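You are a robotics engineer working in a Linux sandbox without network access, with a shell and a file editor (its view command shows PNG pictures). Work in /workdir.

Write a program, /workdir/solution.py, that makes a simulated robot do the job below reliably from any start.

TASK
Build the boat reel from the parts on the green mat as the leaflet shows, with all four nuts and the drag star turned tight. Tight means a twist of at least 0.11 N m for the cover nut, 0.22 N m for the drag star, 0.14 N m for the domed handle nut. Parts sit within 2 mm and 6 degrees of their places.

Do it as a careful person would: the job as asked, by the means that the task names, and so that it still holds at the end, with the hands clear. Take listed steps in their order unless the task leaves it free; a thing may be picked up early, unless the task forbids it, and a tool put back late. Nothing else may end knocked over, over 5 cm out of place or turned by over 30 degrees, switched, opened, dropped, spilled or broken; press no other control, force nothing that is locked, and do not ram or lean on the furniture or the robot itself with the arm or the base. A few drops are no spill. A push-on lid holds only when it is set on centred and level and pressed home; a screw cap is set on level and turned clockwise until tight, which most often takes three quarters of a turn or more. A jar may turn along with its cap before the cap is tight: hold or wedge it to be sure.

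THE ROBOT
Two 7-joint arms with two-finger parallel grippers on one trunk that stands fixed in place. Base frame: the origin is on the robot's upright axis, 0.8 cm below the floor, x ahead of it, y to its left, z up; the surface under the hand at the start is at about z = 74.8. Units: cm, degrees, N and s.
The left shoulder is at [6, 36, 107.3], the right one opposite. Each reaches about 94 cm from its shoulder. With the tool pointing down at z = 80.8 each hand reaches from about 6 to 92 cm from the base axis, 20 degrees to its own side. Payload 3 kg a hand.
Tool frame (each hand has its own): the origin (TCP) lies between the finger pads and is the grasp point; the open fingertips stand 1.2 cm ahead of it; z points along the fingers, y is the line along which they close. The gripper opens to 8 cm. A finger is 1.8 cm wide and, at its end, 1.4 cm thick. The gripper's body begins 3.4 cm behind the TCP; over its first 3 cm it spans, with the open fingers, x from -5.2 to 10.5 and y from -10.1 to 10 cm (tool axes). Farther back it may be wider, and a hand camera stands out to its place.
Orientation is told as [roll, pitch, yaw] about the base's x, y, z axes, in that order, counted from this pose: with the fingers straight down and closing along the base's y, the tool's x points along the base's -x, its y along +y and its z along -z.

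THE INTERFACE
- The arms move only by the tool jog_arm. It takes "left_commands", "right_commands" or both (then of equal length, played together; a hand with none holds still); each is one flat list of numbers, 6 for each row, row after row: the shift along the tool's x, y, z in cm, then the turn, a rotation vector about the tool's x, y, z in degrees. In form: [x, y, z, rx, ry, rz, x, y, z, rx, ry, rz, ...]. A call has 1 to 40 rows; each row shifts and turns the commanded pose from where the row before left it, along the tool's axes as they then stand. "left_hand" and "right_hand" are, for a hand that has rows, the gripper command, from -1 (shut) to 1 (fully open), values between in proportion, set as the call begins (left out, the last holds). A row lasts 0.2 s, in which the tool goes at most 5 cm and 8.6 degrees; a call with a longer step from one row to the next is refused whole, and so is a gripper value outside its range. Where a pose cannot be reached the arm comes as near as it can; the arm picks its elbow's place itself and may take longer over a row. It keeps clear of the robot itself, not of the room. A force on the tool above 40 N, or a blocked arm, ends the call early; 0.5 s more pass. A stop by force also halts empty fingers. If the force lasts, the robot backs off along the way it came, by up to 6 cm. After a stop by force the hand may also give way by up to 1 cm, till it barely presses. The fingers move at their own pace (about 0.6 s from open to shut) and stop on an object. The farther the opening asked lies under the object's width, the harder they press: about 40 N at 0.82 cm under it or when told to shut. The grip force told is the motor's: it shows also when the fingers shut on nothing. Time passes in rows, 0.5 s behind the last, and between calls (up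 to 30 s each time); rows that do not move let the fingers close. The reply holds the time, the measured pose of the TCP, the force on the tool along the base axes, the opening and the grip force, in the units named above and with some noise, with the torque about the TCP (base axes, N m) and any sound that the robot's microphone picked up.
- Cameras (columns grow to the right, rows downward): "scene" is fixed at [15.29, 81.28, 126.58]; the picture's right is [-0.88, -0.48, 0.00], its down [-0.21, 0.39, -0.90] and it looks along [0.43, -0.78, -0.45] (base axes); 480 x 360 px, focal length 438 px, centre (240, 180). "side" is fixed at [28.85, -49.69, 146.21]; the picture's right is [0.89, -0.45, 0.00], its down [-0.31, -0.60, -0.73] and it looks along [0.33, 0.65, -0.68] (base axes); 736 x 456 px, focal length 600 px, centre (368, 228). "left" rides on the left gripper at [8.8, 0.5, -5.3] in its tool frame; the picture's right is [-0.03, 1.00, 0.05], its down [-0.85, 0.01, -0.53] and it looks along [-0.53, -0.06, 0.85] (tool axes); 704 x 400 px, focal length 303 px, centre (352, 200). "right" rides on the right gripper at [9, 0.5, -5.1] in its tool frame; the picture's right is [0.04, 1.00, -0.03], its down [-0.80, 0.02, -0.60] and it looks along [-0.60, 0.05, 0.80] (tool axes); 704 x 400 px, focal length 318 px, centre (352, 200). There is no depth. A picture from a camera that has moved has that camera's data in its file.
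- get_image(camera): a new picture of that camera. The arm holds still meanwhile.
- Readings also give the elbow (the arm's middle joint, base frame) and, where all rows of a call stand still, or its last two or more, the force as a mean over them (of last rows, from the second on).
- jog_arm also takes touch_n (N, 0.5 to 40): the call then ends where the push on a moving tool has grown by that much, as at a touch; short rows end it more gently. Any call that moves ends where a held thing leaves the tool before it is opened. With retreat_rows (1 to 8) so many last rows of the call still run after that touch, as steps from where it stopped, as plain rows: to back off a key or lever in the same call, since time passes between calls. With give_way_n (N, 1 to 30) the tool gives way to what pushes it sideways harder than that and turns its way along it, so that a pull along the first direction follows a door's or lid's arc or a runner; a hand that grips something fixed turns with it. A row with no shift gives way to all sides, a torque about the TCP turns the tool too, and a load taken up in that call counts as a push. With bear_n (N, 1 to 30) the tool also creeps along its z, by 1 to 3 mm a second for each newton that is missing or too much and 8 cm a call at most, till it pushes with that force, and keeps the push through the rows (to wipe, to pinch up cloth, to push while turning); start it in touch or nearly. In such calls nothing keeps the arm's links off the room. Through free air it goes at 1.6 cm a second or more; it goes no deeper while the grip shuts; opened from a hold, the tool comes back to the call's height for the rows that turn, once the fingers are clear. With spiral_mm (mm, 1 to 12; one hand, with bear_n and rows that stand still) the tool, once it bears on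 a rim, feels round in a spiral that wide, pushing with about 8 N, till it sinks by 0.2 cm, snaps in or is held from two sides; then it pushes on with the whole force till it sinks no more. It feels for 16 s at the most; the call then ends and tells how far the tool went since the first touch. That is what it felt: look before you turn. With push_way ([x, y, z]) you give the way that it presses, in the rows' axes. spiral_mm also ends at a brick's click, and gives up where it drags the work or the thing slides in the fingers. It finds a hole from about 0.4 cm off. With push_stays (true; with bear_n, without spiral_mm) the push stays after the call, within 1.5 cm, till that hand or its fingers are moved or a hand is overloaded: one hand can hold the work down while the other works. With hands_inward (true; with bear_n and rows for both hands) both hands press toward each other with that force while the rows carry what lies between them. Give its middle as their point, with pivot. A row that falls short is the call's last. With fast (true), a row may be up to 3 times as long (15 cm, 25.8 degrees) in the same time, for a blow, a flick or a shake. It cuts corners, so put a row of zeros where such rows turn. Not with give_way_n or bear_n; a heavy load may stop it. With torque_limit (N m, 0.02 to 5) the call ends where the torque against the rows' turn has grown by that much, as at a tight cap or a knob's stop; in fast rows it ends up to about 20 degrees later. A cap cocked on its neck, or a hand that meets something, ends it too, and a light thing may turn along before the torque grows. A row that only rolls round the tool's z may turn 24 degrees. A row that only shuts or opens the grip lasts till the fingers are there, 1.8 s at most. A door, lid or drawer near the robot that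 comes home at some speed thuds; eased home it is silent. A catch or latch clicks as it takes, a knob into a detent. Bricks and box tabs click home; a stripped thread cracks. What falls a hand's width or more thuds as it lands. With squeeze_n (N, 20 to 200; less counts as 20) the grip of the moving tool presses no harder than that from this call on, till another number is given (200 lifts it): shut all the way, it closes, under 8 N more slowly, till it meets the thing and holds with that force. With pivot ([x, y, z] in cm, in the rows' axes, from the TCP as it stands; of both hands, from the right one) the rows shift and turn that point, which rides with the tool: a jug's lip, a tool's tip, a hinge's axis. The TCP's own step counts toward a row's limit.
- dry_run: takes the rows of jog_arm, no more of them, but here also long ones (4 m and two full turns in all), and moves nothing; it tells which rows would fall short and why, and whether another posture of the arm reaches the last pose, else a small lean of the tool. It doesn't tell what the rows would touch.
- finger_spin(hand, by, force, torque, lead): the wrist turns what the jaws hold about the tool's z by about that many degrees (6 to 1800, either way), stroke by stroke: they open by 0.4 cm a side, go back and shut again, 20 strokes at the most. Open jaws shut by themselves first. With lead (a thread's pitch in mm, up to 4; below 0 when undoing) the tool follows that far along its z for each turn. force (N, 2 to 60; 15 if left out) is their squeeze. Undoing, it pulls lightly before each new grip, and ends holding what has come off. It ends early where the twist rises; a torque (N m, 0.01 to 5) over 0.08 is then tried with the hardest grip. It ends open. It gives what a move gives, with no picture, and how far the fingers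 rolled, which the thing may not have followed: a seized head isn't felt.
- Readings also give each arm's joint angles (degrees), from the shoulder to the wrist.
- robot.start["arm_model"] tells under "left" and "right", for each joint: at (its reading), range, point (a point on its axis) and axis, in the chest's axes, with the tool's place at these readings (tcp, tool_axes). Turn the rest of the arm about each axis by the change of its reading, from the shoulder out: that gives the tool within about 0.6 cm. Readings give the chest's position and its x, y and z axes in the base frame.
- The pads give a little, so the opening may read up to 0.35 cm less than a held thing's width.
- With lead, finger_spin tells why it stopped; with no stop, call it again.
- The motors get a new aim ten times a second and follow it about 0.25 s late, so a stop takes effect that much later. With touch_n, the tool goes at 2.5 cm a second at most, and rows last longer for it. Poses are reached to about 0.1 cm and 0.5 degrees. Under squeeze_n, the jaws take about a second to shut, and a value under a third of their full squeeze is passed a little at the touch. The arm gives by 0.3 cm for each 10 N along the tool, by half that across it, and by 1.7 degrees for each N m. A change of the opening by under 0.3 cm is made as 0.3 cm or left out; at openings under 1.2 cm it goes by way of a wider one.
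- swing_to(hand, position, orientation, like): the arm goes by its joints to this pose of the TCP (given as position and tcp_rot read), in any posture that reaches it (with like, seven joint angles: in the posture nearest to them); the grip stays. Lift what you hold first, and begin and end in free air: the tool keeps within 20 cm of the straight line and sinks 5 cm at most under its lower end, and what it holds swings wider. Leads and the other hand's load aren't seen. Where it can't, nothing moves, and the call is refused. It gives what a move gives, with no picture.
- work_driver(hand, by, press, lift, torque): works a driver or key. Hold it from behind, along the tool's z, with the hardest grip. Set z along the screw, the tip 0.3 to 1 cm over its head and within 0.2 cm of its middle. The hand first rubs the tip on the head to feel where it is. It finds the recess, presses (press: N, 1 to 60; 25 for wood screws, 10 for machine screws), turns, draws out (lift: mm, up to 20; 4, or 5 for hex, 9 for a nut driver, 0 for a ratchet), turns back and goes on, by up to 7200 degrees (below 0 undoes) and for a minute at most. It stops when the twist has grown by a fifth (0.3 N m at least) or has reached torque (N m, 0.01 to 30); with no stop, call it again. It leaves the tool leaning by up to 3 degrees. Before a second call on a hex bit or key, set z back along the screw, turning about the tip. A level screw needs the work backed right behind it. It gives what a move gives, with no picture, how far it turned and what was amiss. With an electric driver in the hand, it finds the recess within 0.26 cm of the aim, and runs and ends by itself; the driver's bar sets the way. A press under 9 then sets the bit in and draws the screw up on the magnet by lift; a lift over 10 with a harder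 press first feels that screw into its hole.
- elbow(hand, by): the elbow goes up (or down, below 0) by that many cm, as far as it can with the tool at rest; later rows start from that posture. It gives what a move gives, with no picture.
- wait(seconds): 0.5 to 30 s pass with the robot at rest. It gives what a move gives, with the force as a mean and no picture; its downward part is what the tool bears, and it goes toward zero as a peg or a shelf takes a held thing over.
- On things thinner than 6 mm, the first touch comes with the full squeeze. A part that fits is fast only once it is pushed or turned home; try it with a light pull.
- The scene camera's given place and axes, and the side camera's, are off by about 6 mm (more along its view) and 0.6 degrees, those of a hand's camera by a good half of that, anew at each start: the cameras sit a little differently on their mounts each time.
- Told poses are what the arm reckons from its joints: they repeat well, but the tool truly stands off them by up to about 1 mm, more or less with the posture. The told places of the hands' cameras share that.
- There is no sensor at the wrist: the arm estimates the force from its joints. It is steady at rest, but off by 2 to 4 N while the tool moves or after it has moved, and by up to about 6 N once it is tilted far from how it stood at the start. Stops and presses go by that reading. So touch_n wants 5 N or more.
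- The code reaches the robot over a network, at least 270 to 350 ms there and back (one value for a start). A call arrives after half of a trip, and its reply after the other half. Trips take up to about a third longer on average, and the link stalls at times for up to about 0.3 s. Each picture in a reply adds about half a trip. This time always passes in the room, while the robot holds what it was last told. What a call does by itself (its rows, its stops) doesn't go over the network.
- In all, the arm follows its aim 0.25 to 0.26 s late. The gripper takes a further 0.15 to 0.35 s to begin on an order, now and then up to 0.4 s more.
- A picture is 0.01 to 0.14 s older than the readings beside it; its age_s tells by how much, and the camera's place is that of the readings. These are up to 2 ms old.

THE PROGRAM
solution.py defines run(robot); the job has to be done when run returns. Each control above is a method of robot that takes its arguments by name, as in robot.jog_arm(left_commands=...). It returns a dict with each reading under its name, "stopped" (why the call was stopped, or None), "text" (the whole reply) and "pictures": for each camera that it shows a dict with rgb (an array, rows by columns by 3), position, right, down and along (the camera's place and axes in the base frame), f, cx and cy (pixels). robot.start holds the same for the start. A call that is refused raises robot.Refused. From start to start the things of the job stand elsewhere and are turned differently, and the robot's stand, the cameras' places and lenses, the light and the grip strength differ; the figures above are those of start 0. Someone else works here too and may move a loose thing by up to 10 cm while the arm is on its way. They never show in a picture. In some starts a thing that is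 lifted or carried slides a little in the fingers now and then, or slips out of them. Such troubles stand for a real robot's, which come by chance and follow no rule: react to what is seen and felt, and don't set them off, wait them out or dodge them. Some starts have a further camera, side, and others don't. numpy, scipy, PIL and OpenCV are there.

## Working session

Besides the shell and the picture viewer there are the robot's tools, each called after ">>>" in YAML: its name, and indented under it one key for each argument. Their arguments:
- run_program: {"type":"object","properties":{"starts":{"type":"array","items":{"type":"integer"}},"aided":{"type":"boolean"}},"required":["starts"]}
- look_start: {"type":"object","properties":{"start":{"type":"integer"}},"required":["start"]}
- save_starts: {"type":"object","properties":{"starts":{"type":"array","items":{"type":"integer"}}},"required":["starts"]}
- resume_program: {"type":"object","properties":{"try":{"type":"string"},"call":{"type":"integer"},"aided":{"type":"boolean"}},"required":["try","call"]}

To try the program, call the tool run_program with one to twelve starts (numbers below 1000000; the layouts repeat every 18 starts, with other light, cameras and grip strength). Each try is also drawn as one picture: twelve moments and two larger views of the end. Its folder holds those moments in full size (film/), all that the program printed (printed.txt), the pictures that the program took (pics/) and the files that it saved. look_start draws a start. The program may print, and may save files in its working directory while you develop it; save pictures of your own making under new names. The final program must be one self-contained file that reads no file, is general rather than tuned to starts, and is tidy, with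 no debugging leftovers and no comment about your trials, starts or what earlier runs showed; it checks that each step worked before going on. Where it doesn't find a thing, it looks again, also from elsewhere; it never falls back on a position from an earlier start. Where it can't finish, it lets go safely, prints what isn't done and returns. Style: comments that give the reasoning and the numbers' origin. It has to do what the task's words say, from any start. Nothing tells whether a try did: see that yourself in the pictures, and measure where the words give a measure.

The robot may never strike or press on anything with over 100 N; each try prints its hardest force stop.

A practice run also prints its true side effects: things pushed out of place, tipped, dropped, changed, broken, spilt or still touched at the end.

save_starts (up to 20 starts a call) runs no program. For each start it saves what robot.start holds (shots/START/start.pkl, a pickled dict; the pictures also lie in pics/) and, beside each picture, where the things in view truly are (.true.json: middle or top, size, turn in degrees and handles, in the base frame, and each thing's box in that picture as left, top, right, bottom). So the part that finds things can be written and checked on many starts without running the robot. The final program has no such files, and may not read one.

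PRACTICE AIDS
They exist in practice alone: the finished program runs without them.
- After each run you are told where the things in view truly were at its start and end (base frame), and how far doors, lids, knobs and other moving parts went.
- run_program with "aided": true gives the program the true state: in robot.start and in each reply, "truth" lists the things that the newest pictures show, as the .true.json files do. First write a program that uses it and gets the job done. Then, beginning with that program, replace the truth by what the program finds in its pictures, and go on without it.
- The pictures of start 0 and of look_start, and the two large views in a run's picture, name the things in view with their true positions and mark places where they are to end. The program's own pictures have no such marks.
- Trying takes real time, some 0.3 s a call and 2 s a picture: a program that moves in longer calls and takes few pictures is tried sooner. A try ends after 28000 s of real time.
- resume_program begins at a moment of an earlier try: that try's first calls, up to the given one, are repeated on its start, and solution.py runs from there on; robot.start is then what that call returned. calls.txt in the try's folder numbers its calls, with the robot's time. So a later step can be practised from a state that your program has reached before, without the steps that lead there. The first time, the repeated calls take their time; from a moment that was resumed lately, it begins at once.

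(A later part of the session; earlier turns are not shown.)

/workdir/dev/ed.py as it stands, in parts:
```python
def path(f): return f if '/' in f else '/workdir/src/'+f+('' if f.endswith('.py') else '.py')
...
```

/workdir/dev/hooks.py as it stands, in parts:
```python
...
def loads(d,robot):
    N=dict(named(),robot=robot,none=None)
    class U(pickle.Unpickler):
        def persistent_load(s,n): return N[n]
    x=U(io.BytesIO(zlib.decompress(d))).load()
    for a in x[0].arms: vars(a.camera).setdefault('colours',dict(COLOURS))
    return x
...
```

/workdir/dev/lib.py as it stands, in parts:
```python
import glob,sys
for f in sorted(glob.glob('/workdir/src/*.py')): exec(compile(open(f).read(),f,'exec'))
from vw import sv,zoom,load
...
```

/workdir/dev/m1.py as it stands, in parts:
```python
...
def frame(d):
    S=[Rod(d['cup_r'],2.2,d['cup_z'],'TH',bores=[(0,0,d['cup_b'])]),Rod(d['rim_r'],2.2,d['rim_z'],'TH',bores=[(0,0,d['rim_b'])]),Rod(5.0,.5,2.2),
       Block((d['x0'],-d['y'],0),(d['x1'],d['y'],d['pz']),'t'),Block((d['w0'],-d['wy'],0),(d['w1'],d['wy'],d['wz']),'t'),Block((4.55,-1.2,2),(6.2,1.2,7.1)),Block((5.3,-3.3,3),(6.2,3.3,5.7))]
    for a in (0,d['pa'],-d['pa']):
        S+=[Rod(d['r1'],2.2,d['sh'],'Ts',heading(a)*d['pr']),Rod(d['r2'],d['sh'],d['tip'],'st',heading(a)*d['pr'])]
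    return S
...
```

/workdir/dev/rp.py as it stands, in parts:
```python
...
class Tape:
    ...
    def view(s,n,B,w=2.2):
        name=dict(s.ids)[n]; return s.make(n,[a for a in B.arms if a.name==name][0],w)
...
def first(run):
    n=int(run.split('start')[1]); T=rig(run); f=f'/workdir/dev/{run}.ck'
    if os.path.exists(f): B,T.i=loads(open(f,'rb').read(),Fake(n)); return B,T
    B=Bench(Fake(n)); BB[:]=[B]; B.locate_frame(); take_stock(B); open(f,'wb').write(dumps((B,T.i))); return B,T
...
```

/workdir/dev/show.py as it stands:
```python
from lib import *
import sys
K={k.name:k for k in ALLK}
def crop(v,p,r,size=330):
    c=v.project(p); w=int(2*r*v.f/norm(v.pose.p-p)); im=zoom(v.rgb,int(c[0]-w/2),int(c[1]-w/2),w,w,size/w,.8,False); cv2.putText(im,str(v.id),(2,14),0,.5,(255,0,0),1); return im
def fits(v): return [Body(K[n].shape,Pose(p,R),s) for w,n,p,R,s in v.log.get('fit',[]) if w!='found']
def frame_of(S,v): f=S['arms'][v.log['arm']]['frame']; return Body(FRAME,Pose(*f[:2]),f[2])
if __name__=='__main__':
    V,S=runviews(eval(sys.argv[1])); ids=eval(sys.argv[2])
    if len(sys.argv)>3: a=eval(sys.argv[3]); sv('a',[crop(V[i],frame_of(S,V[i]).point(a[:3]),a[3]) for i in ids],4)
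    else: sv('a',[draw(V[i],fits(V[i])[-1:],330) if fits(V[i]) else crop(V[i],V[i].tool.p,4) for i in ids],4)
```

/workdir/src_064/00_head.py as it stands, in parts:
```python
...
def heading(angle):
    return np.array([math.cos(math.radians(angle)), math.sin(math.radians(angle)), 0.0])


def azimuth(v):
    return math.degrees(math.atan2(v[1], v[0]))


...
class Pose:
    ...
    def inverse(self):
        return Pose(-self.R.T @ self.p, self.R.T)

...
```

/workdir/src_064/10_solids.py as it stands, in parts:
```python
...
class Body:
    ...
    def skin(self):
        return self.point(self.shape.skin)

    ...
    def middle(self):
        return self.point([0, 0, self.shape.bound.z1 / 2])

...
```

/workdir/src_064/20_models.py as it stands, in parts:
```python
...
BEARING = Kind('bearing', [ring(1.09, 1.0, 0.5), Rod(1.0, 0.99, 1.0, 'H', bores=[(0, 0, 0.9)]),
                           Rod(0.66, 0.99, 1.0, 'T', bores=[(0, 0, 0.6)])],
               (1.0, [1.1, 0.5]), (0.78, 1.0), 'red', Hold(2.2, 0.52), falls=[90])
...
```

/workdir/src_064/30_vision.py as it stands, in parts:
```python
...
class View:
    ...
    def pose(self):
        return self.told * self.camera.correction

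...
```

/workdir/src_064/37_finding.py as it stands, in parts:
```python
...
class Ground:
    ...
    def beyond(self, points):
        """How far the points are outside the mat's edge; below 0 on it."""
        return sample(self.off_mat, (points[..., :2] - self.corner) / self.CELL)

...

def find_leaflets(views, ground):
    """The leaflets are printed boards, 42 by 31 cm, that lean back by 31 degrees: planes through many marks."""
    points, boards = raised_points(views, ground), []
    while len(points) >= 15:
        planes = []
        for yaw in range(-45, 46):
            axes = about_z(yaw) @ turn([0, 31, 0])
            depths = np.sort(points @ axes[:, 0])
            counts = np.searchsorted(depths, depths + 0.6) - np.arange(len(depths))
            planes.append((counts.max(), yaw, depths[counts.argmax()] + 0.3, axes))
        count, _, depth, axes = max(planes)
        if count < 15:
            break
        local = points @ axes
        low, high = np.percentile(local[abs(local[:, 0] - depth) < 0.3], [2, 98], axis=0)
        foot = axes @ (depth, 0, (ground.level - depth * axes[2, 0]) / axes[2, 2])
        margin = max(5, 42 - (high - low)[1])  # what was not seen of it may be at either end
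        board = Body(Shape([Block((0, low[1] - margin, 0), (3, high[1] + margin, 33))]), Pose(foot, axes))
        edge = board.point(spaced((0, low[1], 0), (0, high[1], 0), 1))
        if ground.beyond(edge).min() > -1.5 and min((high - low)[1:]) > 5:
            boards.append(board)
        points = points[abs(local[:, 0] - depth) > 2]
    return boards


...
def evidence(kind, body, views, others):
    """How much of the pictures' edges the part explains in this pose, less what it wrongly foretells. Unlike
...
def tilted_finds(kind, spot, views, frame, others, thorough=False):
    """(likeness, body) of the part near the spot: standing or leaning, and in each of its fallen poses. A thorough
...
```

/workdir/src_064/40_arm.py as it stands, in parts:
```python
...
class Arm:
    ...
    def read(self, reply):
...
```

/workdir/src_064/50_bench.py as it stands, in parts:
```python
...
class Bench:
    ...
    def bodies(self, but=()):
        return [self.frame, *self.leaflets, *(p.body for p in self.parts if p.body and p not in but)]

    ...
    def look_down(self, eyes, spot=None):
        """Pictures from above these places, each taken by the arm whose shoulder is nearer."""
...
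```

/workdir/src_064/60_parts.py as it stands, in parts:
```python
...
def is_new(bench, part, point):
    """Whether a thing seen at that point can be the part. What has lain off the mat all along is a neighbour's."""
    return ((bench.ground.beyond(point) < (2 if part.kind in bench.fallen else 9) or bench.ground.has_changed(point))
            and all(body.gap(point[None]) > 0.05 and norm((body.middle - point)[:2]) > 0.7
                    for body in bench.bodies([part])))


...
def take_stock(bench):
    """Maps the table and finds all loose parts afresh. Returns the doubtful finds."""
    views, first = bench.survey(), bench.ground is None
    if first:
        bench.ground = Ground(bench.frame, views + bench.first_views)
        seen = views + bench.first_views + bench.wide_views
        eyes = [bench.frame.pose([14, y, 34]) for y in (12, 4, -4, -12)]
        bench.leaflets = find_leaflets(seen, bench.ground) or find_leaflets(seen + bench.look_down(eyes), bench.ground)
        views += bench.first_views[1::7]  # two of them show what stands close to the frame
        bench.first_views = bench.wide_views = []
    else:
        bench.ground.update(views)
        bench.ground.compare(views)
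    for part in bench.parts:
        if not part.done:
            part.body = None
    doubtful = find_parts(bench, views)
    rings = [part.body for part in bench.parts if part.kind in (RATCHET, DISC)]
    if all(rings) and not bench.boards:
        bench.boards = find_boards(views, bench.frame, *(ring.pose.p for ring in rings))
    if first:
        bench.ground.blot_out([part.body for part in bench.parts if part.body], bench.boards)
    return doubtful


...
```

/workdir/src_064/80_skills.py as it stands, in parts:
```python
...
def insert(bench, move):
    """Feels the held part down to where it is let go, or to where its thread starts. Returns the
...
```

View /workdir/v/a.png

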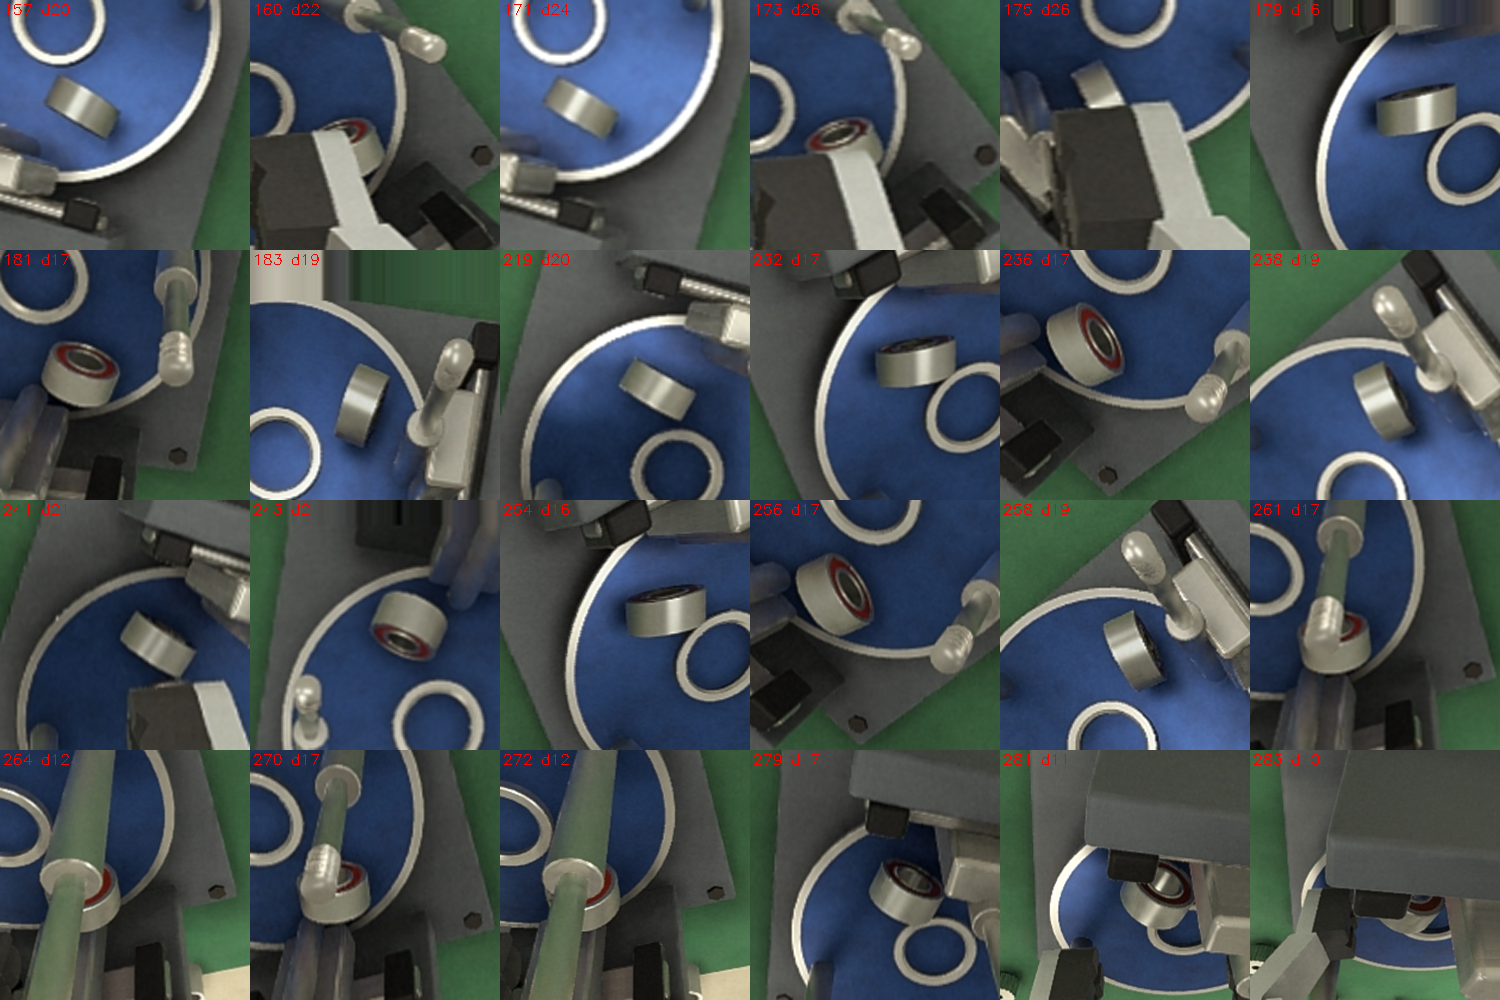

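```bash
cd /workdir/dev; sed -n 250,312p ../src/37_finding.py; sed -n 1,125p ../src/20_models.py; cat hooks.py x_171.py
```

```text
    sharpness = 0.7 if kind is RATCHET else 1.0  # its teeth are too fine for the pixels
    return edges / sharpness - np.clip(0.08 * (off_colour - 2.5), 0, 0.5)


def evidence(kind, body, views, others):
    """How much of the pictures' edges the part explains in this pose, less what it wrongly foretells. Unlike
    the likeness, this tells whether a nut stands on its foot or on its head."""
    whole, total = Body(kind.fallen, body.pose, body.scale), 0.0
    for view in views:
        own = refine(whole, [view], others, reaches=(1.5,))
        total += (view.agreement(*view.trace(own, own.edges(view, others)), 0.6) - 0.25).sum()
        if kind.ribs and 80 < body.pose.tilt < 100:
            total += 30 * ribbed(kind, own, view)
    return total


def toothed(body, view):
    """Near 1 if 14 teeth show round the top's rim: this tells the pinion from the sleeve and the nuts."""
    rim = body.point([heading(angle) * 0.79 + body.shape.bound.z1 * UP for angle in np.arange(112) * 360 / 112])
    waves = abs(np.fft.rfft(view.tints(rim)[:, 2])) ** 2
    return waves[14] / waves[8:21].sum()


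def fitted(kind, body, views, others, rise, lean, **options):
    """Fits a loose part to the views. A small one on its side has one tilt to rest at, and can only swivel."""
    if body.shape is kind.fallen and body.pose.tilt < 150 and kind.small:
        return refine(body, views, others, rise, swivel=10, **options)
    return refine(body, views, others, rise, lean, kind.spin, **options)


def examined(kind, body, views, others, lean):
    """(likeness, body) after a fit to the views."""
    body = fitted(kind, body, views, others, 0.3, lean)
    # Each posture of the arm puts its view up to a millimetre off.
    alone = [refine(body, [view], others, reaches=(2, 1.5)) for view in views]
    score = np.mean([likeness(kind, own, [view], others) - max(0, norm(own.pose.p - body.pose.p) - 0.1)
                     for own, view in zip(alone, views)]) - 0.1 * (len(views) < 2)
    if kind in (PINION, SLEEVE, NUT) and body.shape is kind.shape:
        teeth = max(toothed(own, view) for own, view in zip(alone, views))
        score -= np.clip((0.5 - teeth) * (1 if kind is PINION else -1), 0, 0.3)
    return score, body


def level_finds(kind, feet, plans, frame, others):
    """(likeness, body) for the places where the part may stand level, its foot at one of these heights."""
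    scale, seeds, finds = frame.scale, [], []
    for plan, foot in itertools.product(plans, feet):
        for score, mark in plan.circles(frame.pose.p[2] + (foot + kind.mark[2]) * scale,
                                        np.array(kind.radii) * scale, 0.2):
            if np.percentile(plan.view.unlike(mark + (kind.paint - kind.mark) * scale, kind.colour), 35) < 4:
                seeds.append((score, mark))
    seeds.sort(key=lambda seed: -seed[0])
    turns = kind.turns() + [R @ about_z(180) for R in kind.turns() if kind is HANDLE]
    while seeds and len(finds) < 14:
        mark = seeds[0][1]
        seeds = [seed for seed in seeds if norm(seed[1] - mark) > 0.7]
        views = nearest_views([plan.view for plan in plans], mark + (kind.paint - kind.mark) * scale, [frame])
        if views:
            bodies = [Body(kind.shape, Pose(mark - R @ kind.mark * scale, R), scale) for R in turns]
            finds.append(examined(kind, scan(bodies, views, grid(0.3, 0.1))[1], views, others, 3))
            if finds[-1][0] > 0.6:  # the seeds for other heights of the same thing lie close by
                seeds = [seed for seed in seeds if norm(seed[1] - mark) > 1.5]
    return finds
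# ---------------------------------------------------------------- the reel's parts
# Sizes were measured from close pictures and are those of a reel whose posts stand 4.28 cm from
# its axis; the whole kit comes a few percent larger or smaller, which the fit of the frame
# tells. Each shape has its origin under its middle, z up, x toward the reel's foot.

POSTS = [heading(a)[:2] * 4.28 for a in (0, 115, -115)]
SHAFT = (-2.62, 0.0)  # the drive shaft stands opposite the foot

FRAME = Shape([
    Rod(1.49, 2.3, 2.72, 'TH', bores=[(0, 0, 1.15)]),  # the bearing's cup
    Rod(5.17, 2.25, 2.38, 'TH', bores=[(0, 0, 4.84)]), Rod(5.1, 0.5, 2.3),  # the side plate with its bright rim
    *(Rod(0.447, 2.35, 7.6, 'Ts', post) for post in POSTS), *(Rod(0.235, 7.6, 11.5, 's', post) for post in POSTS),
    Block((4.55, -1.2, 2), (5.6, 1.2, 7.15)), Block((5.3, -3.3, 3), (6.2, 3.3, 5.65)),  # the foot
    Block((-5.94, -6.13, 0), (7.92, 6.13, 0.51), 't'), Block((6.09, -3.74, 0), (7.21, 3.74, 6.1), 't')])  # the stand
# The two flat rings come on the pegs of a wooden board; its origin lies between them.
BOARD = Shape([Block((-7.4, -3.3, 0), (7.4, 13.6, 1.1), 't'),
               *(Rod(0.74, 1.1, 2.3, '', (x, 0)) for x in (-3.95, 3.95))])


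class Hold:
    """A way to grip a part: its width there, the fingertips' height over its foot, the grip's middle, the tool's
    yaws against the part if not all will do, how much deeper the tips go by feel, round a thin part, and how far
    the hand may be tilted."""

    def __init__(self, width, tips, at=(0, 0), closing=None, sink=0.0, tilt=90):
        self.width, self.tips, self.at, self.closing, self.sink, self.tilt = width, tips, at, closing, sink, tilt


class Kind:
    """A sort of part.

    rims: (height, radii) of the circles that it is first recognised by; `mark` is their middle.
    paint: (radius, height) of a ring on its top, whose colour tells it from others.
    holds: the first is for fitting it; the others only do for moving it about the mat.
    period: degrees after which it looks the same; None if it is round.
    falls: the tilts at which it can come to rest once it has fallen over. A ring that is alike at both
        ends has no head to stand on.
    underside: the edges that show only then, if they are not just the rims of its cylinders.
    ribs: (radius, lower and upper height) of a knurl or of teeth round its side.
    """

    def __init__(self, name, solids, rims, paint, colour, *holds, mark=(0, 0), period=None,
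                 falls=(), underside=(), ribs=None):
        self.name, self.shape, self.colour, self.period, self.falls = name, Shape(solids), colour, period, falls
        self.mark, self.radii = np.array([*mark, rims[0]]), rims[1]
        self.paint = circle_edge(*mark, paint[1] + 0.01, paint[0])[:, :3]
        self.holds, self.radius, self.height = holds, self.shape.bound.r, float(self.shape.bound.z1)
        self.ribs = ribs
        self.fallen = Shape([*solids, *underside] if underside else [
            Rod(s.r, s.z0, s.z1, 'tbs' + 'h' * (s.z1 == self.height) + 'u' * (s.z0 == 0), s.at, s.bores)
            if s.z1 - s.z0 > 0.25 or s.z0 == 0 else s for s in solids])

    def striped(self):
        """The fallen shape with lines for its ribs, which tell a rough search which way it lies."""
        radius, *ends = self.ribs
        return Shape([*self.fallen, Lines([line_edge(*(heading(angle) * (radius + 0.02) + z * UP for z in ends))
                                           for angle in range(0, 360, 24)])])

    @property
    def small(self):
        """Whether it is too small to stay leaning on another thing."""
        return self.radius < 1.2

    @property
    def waist(self):
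        """The height of the middle of its widest piece."""
        return self.shape.skin[norm(self.shape.skin[:, :2]) > 0.95 * self.radius, 2].mean()

    @property
    def flat(self):
        """Whether it cannot rest on its side, but has a wrong way up."""
        return self.falls == [180]

    @property
    def spin(self):
        """How far a fit may turn it about its axis."""
        return 5.0 if self.period else 0.0

    def turns(self, step=3):
        """The turns about its axis in which it looks different."""
        return [about_z(yaw) for yaw in np.arange(0, self.period or 1, step)]


def ring(r, height, bore, show='TsH'):
    return Rod(r, 0, height, show, bores=[(0, 0, bore)])


def ratchet_teeth(z):
    return outline([heading(30 * k + a) * r for k in range(12) for r, a in ((1.53, 0), (1.3, 2.8))], z)


def star_arms(z):
    return outline([heading(72 * k) * r + heading(72 * k + 90) * w
                    for k in range(5) for r, w in ((0.65, -0.47), (2.66, -0.235), (2.66, 0.235))], z)


def star_shape():
    arms = [Rod(w, 0.3, 1.0, '', heading(72 * k) * r)
            for k in range(5) for r, w in ((1.3, 0.38), (1.9, 0.3), (2.4, 0.24))]
    return [Rod(1.05, 0, 0.5), ring(0.78, 1.0, 0.515, 'H'), star_arms(1.0), *arms]


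def handle_shape():
    slot = [(0.42 * math.cos(a), np.clip(0.42 * math.sin(a), -0.29, 0.29)) for a in np.arange(16) * math.pi / 8]
    shape = [Block((-1.04, -0.8, 0), (1.04, 0.8, 0.6), 't'), outline(slot, 0.6, -1),
             Block((-5, -0.5, 0), (5, 0.5, 0.3))]
    for end in (-1, 1):
        shape += [outline([(end * 1.0, -0.69), (end * 5.06, -0.52), (end * 5.06, 0.52), (end * 1.0, 0.69)], 0.3),
                  Rod(0.6, 0.3, 1.6, '', (end * 4.59, 0)), Rod(0.8, 1.6, 2.6, '', (end * 4.59, 0)),
                  Rod(0.98, 2.6, 2.68, 't', (end * 4.59, 0)), Rod(0.7, 2.68, 3.0, '', (end * 4.59, 0))]
    return shape


def handle_profile():
    """The bar's underside, and the outline of the two cone-shaped knobs."""
    knobs = [[(end * 4.59 + x, 0, z)
              for x, z in ((-0.6, 1.2), (-0.99, 2.62), (-0.7, 3), (0.7, 3), (0.99, 2.62), (0.6, 1.2))]
             for end in (-1, 1)]
    bar = [(-5.06, -0.52), (-1, -0.69), (1, -0.69), (5.06, -0.52)]
    return [outline(bar + [(-x, -y) for x, y in bar], 0),
            Lines([line_edge(a, b) for k in knobs for a, b in zip(k, k[1:])])]


BEARING = Kind('bearing', [ring(1.09, 1.0, 0.5), Rod(1.0, 0.99, 1.0, 'H', bores=[(0, 0, 0.9)]),

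# ======== development hooks ========
import ctypes,resource
cv2.setNumThreads(1); LIBC=ctypes.CDLL('libc.so.6')
import pickle,time,os,sys,traceback,io,zlib,glob
np.set_printoptions(suppress=True,precision=2,linewidth=200)
LOG=[]; TRUTH={}; NCALL=[0]; VERBOSE=[False]; TAG=['']; CK={}; T0=time.time(); BB=[]
STD=('stops so far','time_s','left_','right_','chest','left joints','right joints','taken')
def extra(r): return [l for l in r['text'].split('\n') if not l.startswith(STD)]
class Spy:
    def __init__(s,robot): s._r=robot; s._a=None; s.start=robot.start; s.Refused=robot.Refused; s.note(robot.start)
    def note(s,r):
        if r.get('truth'):
            TRUTH['now']=r['truth']
    def __getattr__(s,n):
        def f(**k):
            NCALL[0]+=1
            r=getattr(s._r,n)(**k); s.note(r); s.last=r
            a=k.get('hand') or (getattr(s,'_a',None) if n=='wait' else 'left' if 'left_commands' in k else 'right' if 'right_commands' in k else None)
            s._a=a or s._a
            if a and n not in ('dry_run','elbow'):
                o={x:y for x,y in k.items() if 'commands' not in x and x!='hand'}
                say(f'  [{NCALL[0]}]',n if n!='jog_arm' else '',a[0],{x:(round(y,2) if isinstance(y,float) else y) for x,y in o.items()} or '',r[a+'_position'],r[a+'_tcp_rot'],'F',r[a+'_force'],'T',r[a+'_ft_torque'],'w',r[a+'_gripper_width'],r[a+'_grip_force'],' | '.join(extra(r)).replace("the force on the tool changed by as much as was asked; the commanded pose now lies on the row's line, as far along as the tool got",'TOUCH'))
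            return r
        return f
def say(*a):
    with open('dbg.txt','a') as f: print(*a,file=f)
    if VERBOSE[0]: print(*a)
def look(self):
    p=dict(self.picture()); v=View(p,self.camera,self.opening); v.id=len(LOG)
    by=[f.name for f in traceback.extract_stack()[-4:-1]]
    p.update(arm=self.name,p=v.tool.p,R=v.tool.R,w=self.opening,tag='survey' if 'survey' in by else by[-1]+' '+TAG[0],call=NCALL[0],truth=TRUTH.get('now'),by=by)
    os.makedirs('views',exist_ok=True); cv2.imwrite('views/%d.png'%v.id,p['rgb']); p['rgb']=None; LOG.append(p); LIBC.malloc_trim(0)
    return v
Arm.look=look
TNAME={'bearing':'bearing','spool':'spool','bridge':'gear bridge','ratchet wheel':'ratchet','pinion':'pinion gear','drive gear':'brass drive gear','drag disc':'carbon','pressure plate':'pressure','gear cover':'gear cover','cover nut':'cover nut','spacer sleeve':'sleeve','drag star':'drag star','handle':'twin grip','handle nut':'domed'}
def true(k,p):
    T=[t for t in TRUTH.get('now',[]) if TNAME[k.name] in t['name']]
    return min(T,key=lambda t:norm(t['centre']-p)) if T else None
def vs(k,b,R=np.eye(3)):
    t=true(k,b.pose.p)
    return '' if not t else 'err %s t%d'%((np.r_[b.middle[:2],b.skin[:,2].min()]+(k is STAR)*.24*heading(t['yaw'])-(*t['centre'][:2],t['foot_top_z'][0]))@R,t['tilt'])
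def named():
    N={}
    for n,v in list(globals().items()):
        if isinstance(v,(type,Kind,Shape)) and getattr(v,'__module__',None)==Kind.__module__: N[n]=v
        if isinstance(v,Kind): N[n+'.shape']=v.shape; N[n+'.fallen']=v.fallen; N.update({f'{n}.{i}':h for i,h in enumerate(v.holds)})
    return N
def dumps(x):
    ids={id(v):n for n,v in named().items()}
    class P(pickle.Pickler):
        def persistent_id(s,o): return 'robot' if isinstance(o,Spy) else 'none' if isinstance(o,View) else ids.get(id(o))
    f=io.BytesIO(); P(f).dump(x); return zlib.compress(f.getvalue(),1)
def loads(d,robot):
    N=dict(named(),robot=robot,none=None)
    class U(pickle.Unpickler):
        def persistent_load(s,n): return N[n]
    x=U(io.BytesIO(zlib.decompress(d))).load()
    for a in x[0].arms: vars(a.camera).setdefault('colours',dict(COLOURS))
    return x
def resume(robot,n,call):
    d=open(f'/workdir/runs/{n[0]:03d}_start{n[1]}/ck/{call}','rb').read(); NCALL[0]=call; x=loads(d,robot); BB[:]=x[:1]; return x
def debug(w,*a):
    if w in('found','sighted'):
        k,sc,b=a; say(' ',w,len(LOG)-1,k.name,'%.2f'%sc,b.pose.p,'t%.0f'%b.pose.tilt,vs(k,b)); LOG[-1].setdefault('fit',[]).append((w,k.name,b.pose.p,b.pose.R,b.scale))
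    elif w=='gripped':
        k,arm,v,b,g=a; say('  gripped',v.id,k.name,'%.2f'%match(b,[v]),'w %.2f'%(arm.opening-g.width),'load',arm.load.pose.p-g.pose.inverse().p,vs(k,b,v.tool.R)); LOG[-1].setdefault('fit',[]).append((w,k.name,b.pose.p,b.pose.R,b.scale))
    elif w=='held':
        k,arm,v,h,b,o=a; m0,m1=match(h,[v],o),match(b,[v],o)
        say(*(('  SLID',v.id,k.name,'%.2f %.2f'%(m0,m1),(b.pose.p-h.pose.p)@v.tool.R,(rotvec_of(b.pose.R@h.pose.R.T)@v.tool.R).round(1),'old',vs(k,h,v.tool.R),'new',vs(k,b,v.tool.R)) if b is not h else ('  held',v.id,k.name,'%.2f'%m0,vs(k,h,v.tool.R)))); LOG[-1].setdefault('fit',[]).append((w,k.name,b.pose.p,b.pose.R,b.scale))
    elif w=='frame':
        f,g=a; say('  frame',f.pose.p-g.pose.p,'%.2f'%(f.pose.yaw-g.pose.yaw))
    elif w=='felt':
        p,arm,f,o,r=a; say('  felt',p.kind.name,o,f.local((arm.pose*arm.load.pose).p)-(*p.seat[:2],0),'to %.2f'%r,'w %.2f'%arm.opening)
    elif w=='placed':
        p,V,f=a; k=p.kind; b=f[2]; say('  placed',V[0].id,k.name,'%.2f rise %.2f lean %.1f'%(*f[:2],b.pose.tilt),vs(k,b))
        for v in V: LOG[v.id].setdefault('fit',[]).append((w,k.name,b.pose.p,b.pose.R,b.scale))
    elif w=='checkpoint':
        B,name,*more=a; BB[:]=[B]; os.makedirs('ck',exist_ok=True); open('ck/%d'%NCALL[0],'wb').write(dumps((B,*more))); dump(); say('CHECKPOINT',name,NCALL[0],'%ds cpu %ds %dMB'%(time.time()-T0,time.process_time(),resource.getrusage(0).ru_maxrss/1024))
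    elif w=='move':
        p,m=a; TAG[0]=p.kind.name; say('MOVE',p.kind.name,m and (m.arm.name,'cost %.1f tilt %d rake %.1f yaw %d stroke %d'%(m.cost,m.grip.tilt,m.grip.rake,m.yaw,m.stroke)))
    else: say(w,*a)
def dump():
    pickle.dump(LOG,open('log.pkl','wb'))
    for B in BB: pickle.dump(dict(arms={a.name:dict(error=np.r_[a.camera.correction.p,rotvec_of(a.camera.correction.R)],frame=a.frame and (a.frame.pose.p,a.frame.pose.R,a.frame.scale),more=dict(white=a.camera.white)) for a in B.arms},truth=B.robot.start.get('truth')),open('state.pkl','wb'))
_d0=debug
def debug(w,*a):
    if w=='candidates':
        F=sorted([f for f in a[1] if f[1]],key=lambda f:-f[0])[:5]; say('  cand',a[0].name,*['%.2f %s t%d lo%.1f;'%(s,b.middle[:2].round(1),b.pose.tilt,b.skin[:,2].min()-BB[0].level) for s,b in F])
    elif w=='lies':
        say('  lies',a[0].name,[v.id for v in a[1]],*['%d %.2f t%d lo%.1f;'%(e,s,b.pose.tilt,b.skin[:,2].min()-BB[0].level) for e,s,b in a[2]],a[2] and vs(a[0],max(a[2],key=lambda f:f[0])[2]))
    else: _d0(w,*a)
def rebuilt(robot):
    B=resume(robot,(53,171),51)[0]; NCALL[0]=653
    arm={a.name:a for a in B.arms}; B.frame=arm['right'].frame; B.active=arm['right']
    B.ground.blot_out([p.body for p in B.parts if p.body],B.boards)
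    for a in B.arms: a.read(robot.start); a.aim=a.pose
    for p in B.parts[:12]: p.done=True; p.body=p.seated(B.frame,0)
    s=B.parts[12]; s.last_seen=s.body.pose.p; s.body=None
    h=B.parts[14]; h.body=h.body.at(Pose([59.2,4.6,B.level],about_z(100)))
    B.fallen={SLEEVE}; B.move=None
    return B
def run(robot):
    robot=Spy(robot); B=rebuilt(robot)
    try:
        for part in B.parts[12:13]: persist(B,mount,part,tries=3); print('done',part.kind.name,NCALL[0])
    except Failed as e: print('GAVE UP',e)
    finally: dump()
```

```bash
cd /workdir/dev; cat ck.py | head -30; cat > /tmp/l.py <<'E'
import sys; sys.path.insert(0,'/workdir/dev')
from rp import *
seen=set(); F=[(f,f.split('start')[1].split('.')[0]) for f in glob.glob('/workdir/dev/*.ck')]
for d in sorted(glob.glob('/workdir/runs/*/ck'),reverse=True):
    fs=sorted(os.listdir(d),key=int)
    if fs: F.append((d+'/'+fs[0],d.split('start')[1].split('/')[0]))
for f,n in F:
    if n in seen: continue
    try: B=loads(open(f,'rb').read(),None)[0]
    except Exception as e: continue
    seen.add(n); o=[]
    for l in B.leaflets:
        s=B.frame.pose.inverse()(l.skin); foot=l.skin[abs(l.skin[:,2]-B.level)<.8]
        f=B.frame.pose.inverse()(foot)
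        o.append('yaw %d x %.0f..%.0f y %.0f..%.0f beyond %.1f'%(l.pose.yaw-B.frame.pose.yaw,f[:,0].min(),f[:,0].max(),f[:,1].min(),f[:,1].max(),B.ground.beyond(foot).min()))
    print(n,int(n.split('_')[0])%18,'fy %d'%B.frame.pose.yaw,' | '.join(o))
E
python3 /tmp/l.py; cat /tmp/rp198.txt | tail -22
```

```text
from show import *
exec(open('/workdir/dev/hooks.py').read())
def say(*a): print(*a)
_d1=debug
def debug(w,*a):
    if w=='found': print('found',a[0].name,'%.2f'%a[1],a[2].middle,'t%d'%a[2].pose.tilt)
    if w=='candidates': _d1(w,*a)
def ck(r,call):
    B=resume(FakeRobot(r[1]%18),r,call)[0]
    for p in B.parts: p.margin=0.12; p.searches=0
    if not hasattr(B,'fallen'): B.fallen=set(); B.misses=[]; B.ground.changed=B.ground.green*0
    g=B.ground
    if not hasattr(g,"off_side"): cs=cv2.boxPoints(cv2.minAreaRect(np.argwhere(g.off_mat<=0)[:,::-1].astype(np.int32))); g.off_side=g.outside(np.vstack([cs,cs-80*B.frame.pose.R[:2,0]]))
    if not hasattr(g,"heights"): g.heights=g.green*0; g.measured=[]
    return B
import lib; lib.debug=debug
188 8 fy 5 yaw 0 x 20..24 y -22..33 beyond 5.9
189 9 fy -8 yaw 0 x 19..23 y -21..27 beyond 5.3
186 6 fy -11 yaw -7 x 14..25 y -34..18 beyond 1.5
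196 16 fy -9 yaw 7 x 17..27 y -25..28 beyond 2.6 | yaw 47 x -31..18 y -60..-15 beyond -3.6
203 5 fy 3 yaw 3 x 20..27 y -28..30 beyond 5.9
198 0 fy 10 yaw 3 x 19..25 y -28..23 beyond 4.4
171 9 fy -8 yaw 0 x 19..23 y -21..29 beyond 5.2
167 5 fy 3 yaw 3 x 20..27 y -28..25 beyond 5.7
185 5 fy 3 yaw 3 x 20..27 y -28..25 beyond 5.8
140 14 fy 7 yaw -5 x 18..27 y -31..18 beyond 4.7
149 5 fy 3 yaw 3 x 20..27 y -28..27 beyond 5.9
139 13 fy 14 yaw -3 x 17..24 y -26..25 beyond 3.0
153 9 fy -8 yaw 0 x 19..23 y -21..28 beyond 5.3
152 8 fy 5 yaw -1 x 19..25 y -23..32 beyond 5.3
150 6 fy -11 yaw -7 x 14..25 y -37..17 beyond 1.6
148 4 fy 11 yaw -3 x 20..27 y -26..24 beyond 6.4
142 16 fy -9 yaw 7 x 17..27 y -25..28 beyond 2.7
141 15 fy 14 yaw 11 x 10..27 y -21..42 beyond -0.7
138 12 fy 12 yaw 4 x 19..27 y -22..34 beyond 5.2
137 11 fy 14 yaw -4 x 15..24 y -52..23 beyond 2.9
136 10 fy -2 yaw 0 x 22..26 y -31..23 beyond 8.1
101 11 fy 14 yaw -5 x 18..26 y -14..31 beyond 3.8
135 9 fy -8 yaw 0 x 19..23 y -20..27 beyond 5.0
134 8 fy 5 yaw 0 x 20..24 y -24..33 beyond 5.8 | yaw 15 x -0..21 y -69..-3 beyond -14.6
133 7 fy -6 yaw 5 x 15..24 y -23..27 beyond 1.3
132 6 fy -11 yaw -7 x 14..25 y -41..15 beyond 1.8
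131 5 fy 3 yaw 3 x 20..27 y -28..25 beyond 5.8
130 4 fy 11 yaw -2 x 21..27 y -25..24 beyond 6.9 | yaw -14 x 5..27 y -77..-6 beyond 3.3
129 3 fy -5 yaw -2 x 15..21 y -25..24 beyond 1.6
128 2 fy 6 yaw 6 x 16..26 y -31..19 beyond 2.4
127 1 fy 10 yaw -1 x 17..23 y -23..30 beyond 3.5
126 0 fy 10 yaw 3 x 18..25 y -26..23 beyond 4.4
125 17 fy 0 yaw -1 x 18..23 y -27..24 beyond 4.3
124 16 fy -9 yaw 7 x 17..27 y -24..28 beyond 3.0
110 2 fy 5 yaw 8 x 16..25 y -18..16 beyond 2.2
112 4 fy 11 yaw -2 x 21..27 y -20..23 beyond 7.3
116 8 fy 5 yaw 0 x 20..24 y -14..24 beyond 6.1
117 9 fy -8 yaw 0 x 19..23 y -18..25 beyond 5.2
115 7 fy -6 yaw 5 x 17..24 y -22..18 beyond 2.6
123 15 fy 14 yaw 12 x 14..26 y -16..25 beyond -0.5
122 14 fy 7 yaw -4 x 19..26 y -27..8 beyond 4.9
121 13 fy 14 yaw -3 x 17..24 y -22..21 beyond 3.3
120 12 fy 12 yaw 4 x 19..26 y -13..24 beyond 5.6
119 11 fy 14 yaw -5 x 17..25 y -24..31 beyond 3.0
118 10 fy -3 yaw 0 x 22..26 y -23..15 beyond 7.9
114 6 fy -11 yaw -7 x 17..24 y -15..13 beyond 3.2
113 5 fy 3 
111 3 fy -5 yaw -3 x 15..22 y -23..23 beyond 1.1
109 1 fy 10 yaw -1 x 18..22 y -17..21 beyond 3.6
108 0 fy 10 yaw 2 x 19..25 y -24..19 beyond 5.3
107 17 fy 0 yaw 0 x 19..23 y -18..20 beyond 4.9
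106 16 fy -9 yaw 7 x 17..26 y -18..23 beyond 3.4
105 15 fy 14 yaw 13 x 13..23 y -1..25 beyond -0.8
104 14 fy 7 
103 13 fy 14 yaw -4 x 17..24 y -23..20 beyond 2.7
102 12 fy 12 yaw 3 x 20..26 y -13..22 beyond 6.3
100 10 fy -2 yaw 0 x 22..26 y -23..19 beyond 7.7
71 17 fy 0 yaw -2 x 18..23 y -22..21 beyond 4.1
55 1 fy 10 yaw -1 x 18..22 y -17..22 beyond 3.8
47 11 fy 14 yaw -5 x 16..25 y -32..24 beyond 2.5
4 4 fy 11 yaw -2 x 22..27 y -3..23 beyond 7.7
3 3 fy -5 yaw -2 x 16..21 y -21..21 beyond 1.8
25 7 fy -6 yaw 5 x 16..24 y -19..24 beyond 1.9
23 5 fy 3 yaw 3 x 20..26 y -20..20 beyond 6.4
2 2 fy 6 yaw 7 x 16..25 y -19..16 beyond 2.3
18 0 fy 10 yaw 2 x 19..25 y -24..20 beyond 5.1
16 16 fy -9 yaw 7 x 17..26 y -18..22 beyond 3.2
14 14 fy 7 yaw -4 x 19..26 y -28..13 beyond 5.0
10 10 fy -3 yaw 1 x 22..26 y -23..15 beyond 7.7
70 16 fy -9 yaw 7 x 17..26 y -19..22 beyond 3.5
69 15 fy 14 yaw 12 x 14..23 y -2..25 beyond -0.6
67 13 fy 14 yaw -3 x 17..23 y -24..21 beyond 3.0
66 12 fy 11 yaw 5 x 20..26 y -13..20 beyond 5.9
64 10 fy -3 yaw 0 x 22..26 y -23..14 beyond 8.2
63 9 fy -8 yaw 0 x 19..23 y -19..26 beyond 5.3
62 8 fy 5 yaw -1 x 20..25 y -14..24 beyond 5.8
60 6 fy -11 yaw -6 x 15..24 y -31..11 beyond 1.7
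59 5 fy 3 yaw 4 x 20..26 y -9..19 beyond 6.1
56 2 fy 6 yaw 7 x 16..26 y -28..15 beyond 2.3
50 14 fy 7 
49 13 fy 14 yaw -4 x 16..24 y -25..16 beyond 2.4
46 10 fy -3 yaw 0 x 22..26 y -22..19 beyond 8.2
45 9 fy -8 yaw 0 x 19..23 y -17..26 beyond 5.2
44 8 fy 5 yaw -1 x 20..24 y -15..19 beyond 5.8
42 6 fy -11 
40 4 fy 11 yaw -1 x 22..27 y 1..23 beyond 8.4
39 3 fy -5 yaw -2 x 16..21 y -22..22 beyond 1.9
38 2 fy 6 yaw 7 x 16..25 y -18..15 beyond 2.2
37 1 fy 10 yaw -1 x 18..23 y -17..25 beyond 3.9
36 0 fy 10 yaw 3 x 19..25 y -25..18 beyond 4.6
found bearing 0.73 [80.1  13.3  75.35] t0
found drag star 0.71 [46.49  8.79 75.31] t1
found handle nut 0.61 [ 52.11 -13.97  76.56] t4
next (72, 'left') frame [63.56 14.07 74.91] 10.800919552434031 0.9996995026300057
obstacle [82.37 20.54 74.91] 14 31 [77.5  -9.36 73.36] [108.81  44.8  103.19]
obstacle [ 72.95 -10.86  74.91] 10 0 [ 63.36 -15.37  74.91] [80.8   3.79 77.2 ]
bearing (array([80.1 , 13.3 , 74.85]), 0, 0, np.float64(15.3))
spool (array([66.78, 32.65, 74.88]), 0, 0, np.float64(1.1))
bridge (array([41.86, 32.36, 74.97]), 164, 0, np.float64(1.0))
ratchet wheel (array([ 77.08, -10.21,  76.86]), 7, 0, np.float64(5.5))
pinion (array([47.56, 15.21, 74.91]), 0, 0, np.float64(5.4))
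drive gear (array([46.45, 20.31, 74.88]), 0, 0, np.float64(3.3))
drag disc (array([ 69.19, -11.57,  76.68]), 0, 0, np.float64(3.7))
pressure plate (array([58.36, -4.09, 74.86]), 0, 0, np.float64(7.1))
gear cover (array([63.86, 43.77, 74.85]), 84, 0, np.float64(4.7))
cover nut (array([46.79, -5.48, 74.9 ]), 0, 0, np.float64(4.3))
cover nut (array([55.1 ,  2.64, 74.89]), 0, 0, np.float64(5.9))
cover nut (array([53.75, 20.44, 74.87]), 0, 0, np.float64(6.2))
spacer sleeve (array([76.71, 19.03, 74.89]), 0, 0, np.float64(10.1))
drag star (array([46.5 ,  8.8 , 74.81]), 29, 0, np.float64(3.8))
handle (array([57.01, 28.25, 74.91]), 164, 0, np.float64(6.7))
handle nut (array([ 52.1 , -14.03,  75.83]), 0, 0, np.float64(4.9))
```

```bash
cd /workdir/dev; cat ed.py; cat > /tmp/e.py <<'E'
import sys; sys.path.insert(0,'/workdir/dev')
def sub(f,a,b):
    f='/workdir/src/'+f; s=open(f).read(); assert s.count(a)==1,(f,a,s.count(a)); open(f,'w').write(s.replace(a,b))
sub('37_finding.py','''def find_leaflets(views, ground):
    """The leaflets are printed boards, 42 by 31 cm, that lean back by 31 degrees: planes through many marks."""''','''def find_leaflets(views, ground, frame):
    """The leaflets are printed boards, 42 by 31 cm, that lean back by 31 degrees: planes through many marks. They
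    stand along the mat's back edge, 12 cm or more behind the frame; a plane that runs otherwise is chance."""''')
sub('37_finding.py','for yaw in range(-45, 46):','for yaw in round(frame.pose.yaw) + np.arange(-25, 26):')
sub('37_finding.py','''        if ground.beyond(edge).min() > -1.5 and min((high - low)[1:]) > 5:
''','''        behind = (foot - frame.pose.p) @ heading(yaw)
        if behind > 12 and ground.beyond(edge).min() > -1.5 and min((high - low)[1:]) > 5:
''')
sub('37_finding.py','count, _, depth, axes = max(planes)','count, yaw, depth, axes = max(planes)')
sub('60_parts.py','''        bench.leaflets = find_leaflets(seen, bench.ground) or find_leaflets(seen + bench.look_down(eyes), bench.ground)
''','''        bench.leaflets = (find_leaflets(seen, bench.ground, bench.frame)
                          or find_leaflets(seen + bench.look_down(eyes), bench.ground, bench.frame))
''')
E
python3 /tmp/e.py; head -20 lib.py; mv 064_start196.ck 064_start196.old; (python3 rp.py 064_start196 > /tmp/rp196.txt 2>&1 &)
cat > /tmp/i.py <<'E'
import sys; sys.path.insert(0,'/workdir/dev')
from rp import *
B,T=first('064_start198'); part=B.parts[0]; part.body=None; B.fallen={BEARING}; B.frame=B.arms[0].frame; kind=BEARING; others=B.bodies([part])
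for ids in ((179,181,183),(232,236,238),(254,256,258)):
    views=[T.view(n,B,3.0) for n in ids]
    for spot in (np.array([65,15.7,B.level+1.8]),np.array([65,15.7,B.level])):
      for th in (False,True):
        F=tilted_finds(kind,spot,views,B.frame,others,th)
        print(ids,spot,th,*['%d %.2f %s t%d lo%.1f az%d new%d;'%(evidence(kind,b,views,others),s,b.middle.round(1),b.pose.tilt,b.skin[:,2].min()-B.level,azimuth(b.pose.R[:,2]),is_new(B,part,b.middle)) for s,b in sorted(F,key=lambda f:-f[0])[:2]])
E
python3 /tmp/i.py
```

```text
def path(f): return f if '/' in f else '/workdir/src/'+f+('' if f.endswith('.py') else '.py')
def sub(f,a,b,n=1):
    p=path(f); s=open(p).read(); assert s.count(a)>=1,(f,a); assert n==0 or s.count(a)==n,(f,a,s.count(a)); open(p,'w').write(s.replace(a,b))

def cut(f,a,b,new):
    p=path(f); s=open(p).read(); i=s.index(a); j=s.index(b,i) if b else len(s); open(p,'w').write(s[:i]+new+s[j:])
import glob,sys
for f in sorted(glob.glob('/workdir/src/*.py')): exec(compile(open(f).read(),f,'exec'))
from vw import sv,zoom,load
def mkviews(L,cams=None):
    cams={} if cams is None else cams
    out=[]
    for p in L:
        if p['arm'] not in cams: cams[p['arm']]=Camera(Pose(p['p'],p['R']).inverse()*told_pose(p))
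        out.append(View(p,cams[p['arm']],p['w']))
    return out,cams
def draw(view,bodies,size=500,pad=12,g=0.8,others=()):
    rows=[(b,b.edges(view,[o for o in bodies if o is not b]+list(others))) for b in bodies]
    uv=np.vstack([view.trace(b,r)[0] for b,r in rows])
    if not len(uv): return np.zeros((size,size,3),'u1')
    lo,hi=uv.min(0)-pad,uv.max(0)+pad; w=int(max(hi-lo)); c=((lo+hi-w)/2).astype(int); s=size/w
    im=zoom(view.rgb,c[0],c[1],w,w,s,g,False)
    for q in (uv-c+.5)*s-.5: cv2.circle(im,tuple(np.rint(q*4).astype(int)),5,(255,0,60),-1,cv2.LINE_AA,2)
    return im
def adjust_shape(scene, spread, reaches=(3,2.5,2,1.5,1.5,1.5)):
    spread = np.asarray(spread, float); x=np.zeros(len(spread))
(179, 181, 183) [65.   15.7  76.69] False 196 0.61 [65.9 16.1 78.4] t89 lo2.4 az-3 new1; 85 0.15 [63.8 14.  77.8] t0 lo2.4 az0 new0;
(179, 181, 183) [65.   15.7  76.69] True 166 0.62 [65.9 16.1 78.4] t89 lo2.4 az176 new1; 196 0.61 [65.9 16.1 78.4] t89 lo2.4 az-3 new1;
(179, 181, 183) [65.   15.7  74.89] False
(179, 181, 183) [65.   15.7  74.89] True
(232, 236, 238) [65.   15.7  76.69] False 180 0.57 [65.9 16.1 78.4] t89 lo2.4 az-3 new1; 72 0.06 [63.6 14.2 77.8] t0 lo2.4 az0 new0;
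(232, 236, 238) [65.   15.7  76.69] True 161 0.60 [65.9 16.1 78.4] t89 lo2.5 az176 new1; 180 0.57 [65.9 16.1 78.4] t89 lo2.4 az-3 new1;
(232, 236, 238) [65.   15.7  74.89] False
(232, 236, 238) [65.   15.7  74.89] True
(254, 256, 258) [65.   15.7  76.69] False 186 0.58 [65.9 16.1 78.4] t89 lo2.4 az-3 new1; 68 0.07 [63.8 14.1 77.9] t0 lo2.5 az0 new0;
(254, 256, 258) [65.   15.7  76.69] True 162 0.60 [66.  16.1 78.5] t89 lo2.5 az176 new1; 186 0.58 [65.9 16.1 78.4] t89 lo2.4 az-3 new1;
(254, 256, 258) [65.   15.7  74.89] False
(254, 256, 258) [65.   15.7  74.89] True
```

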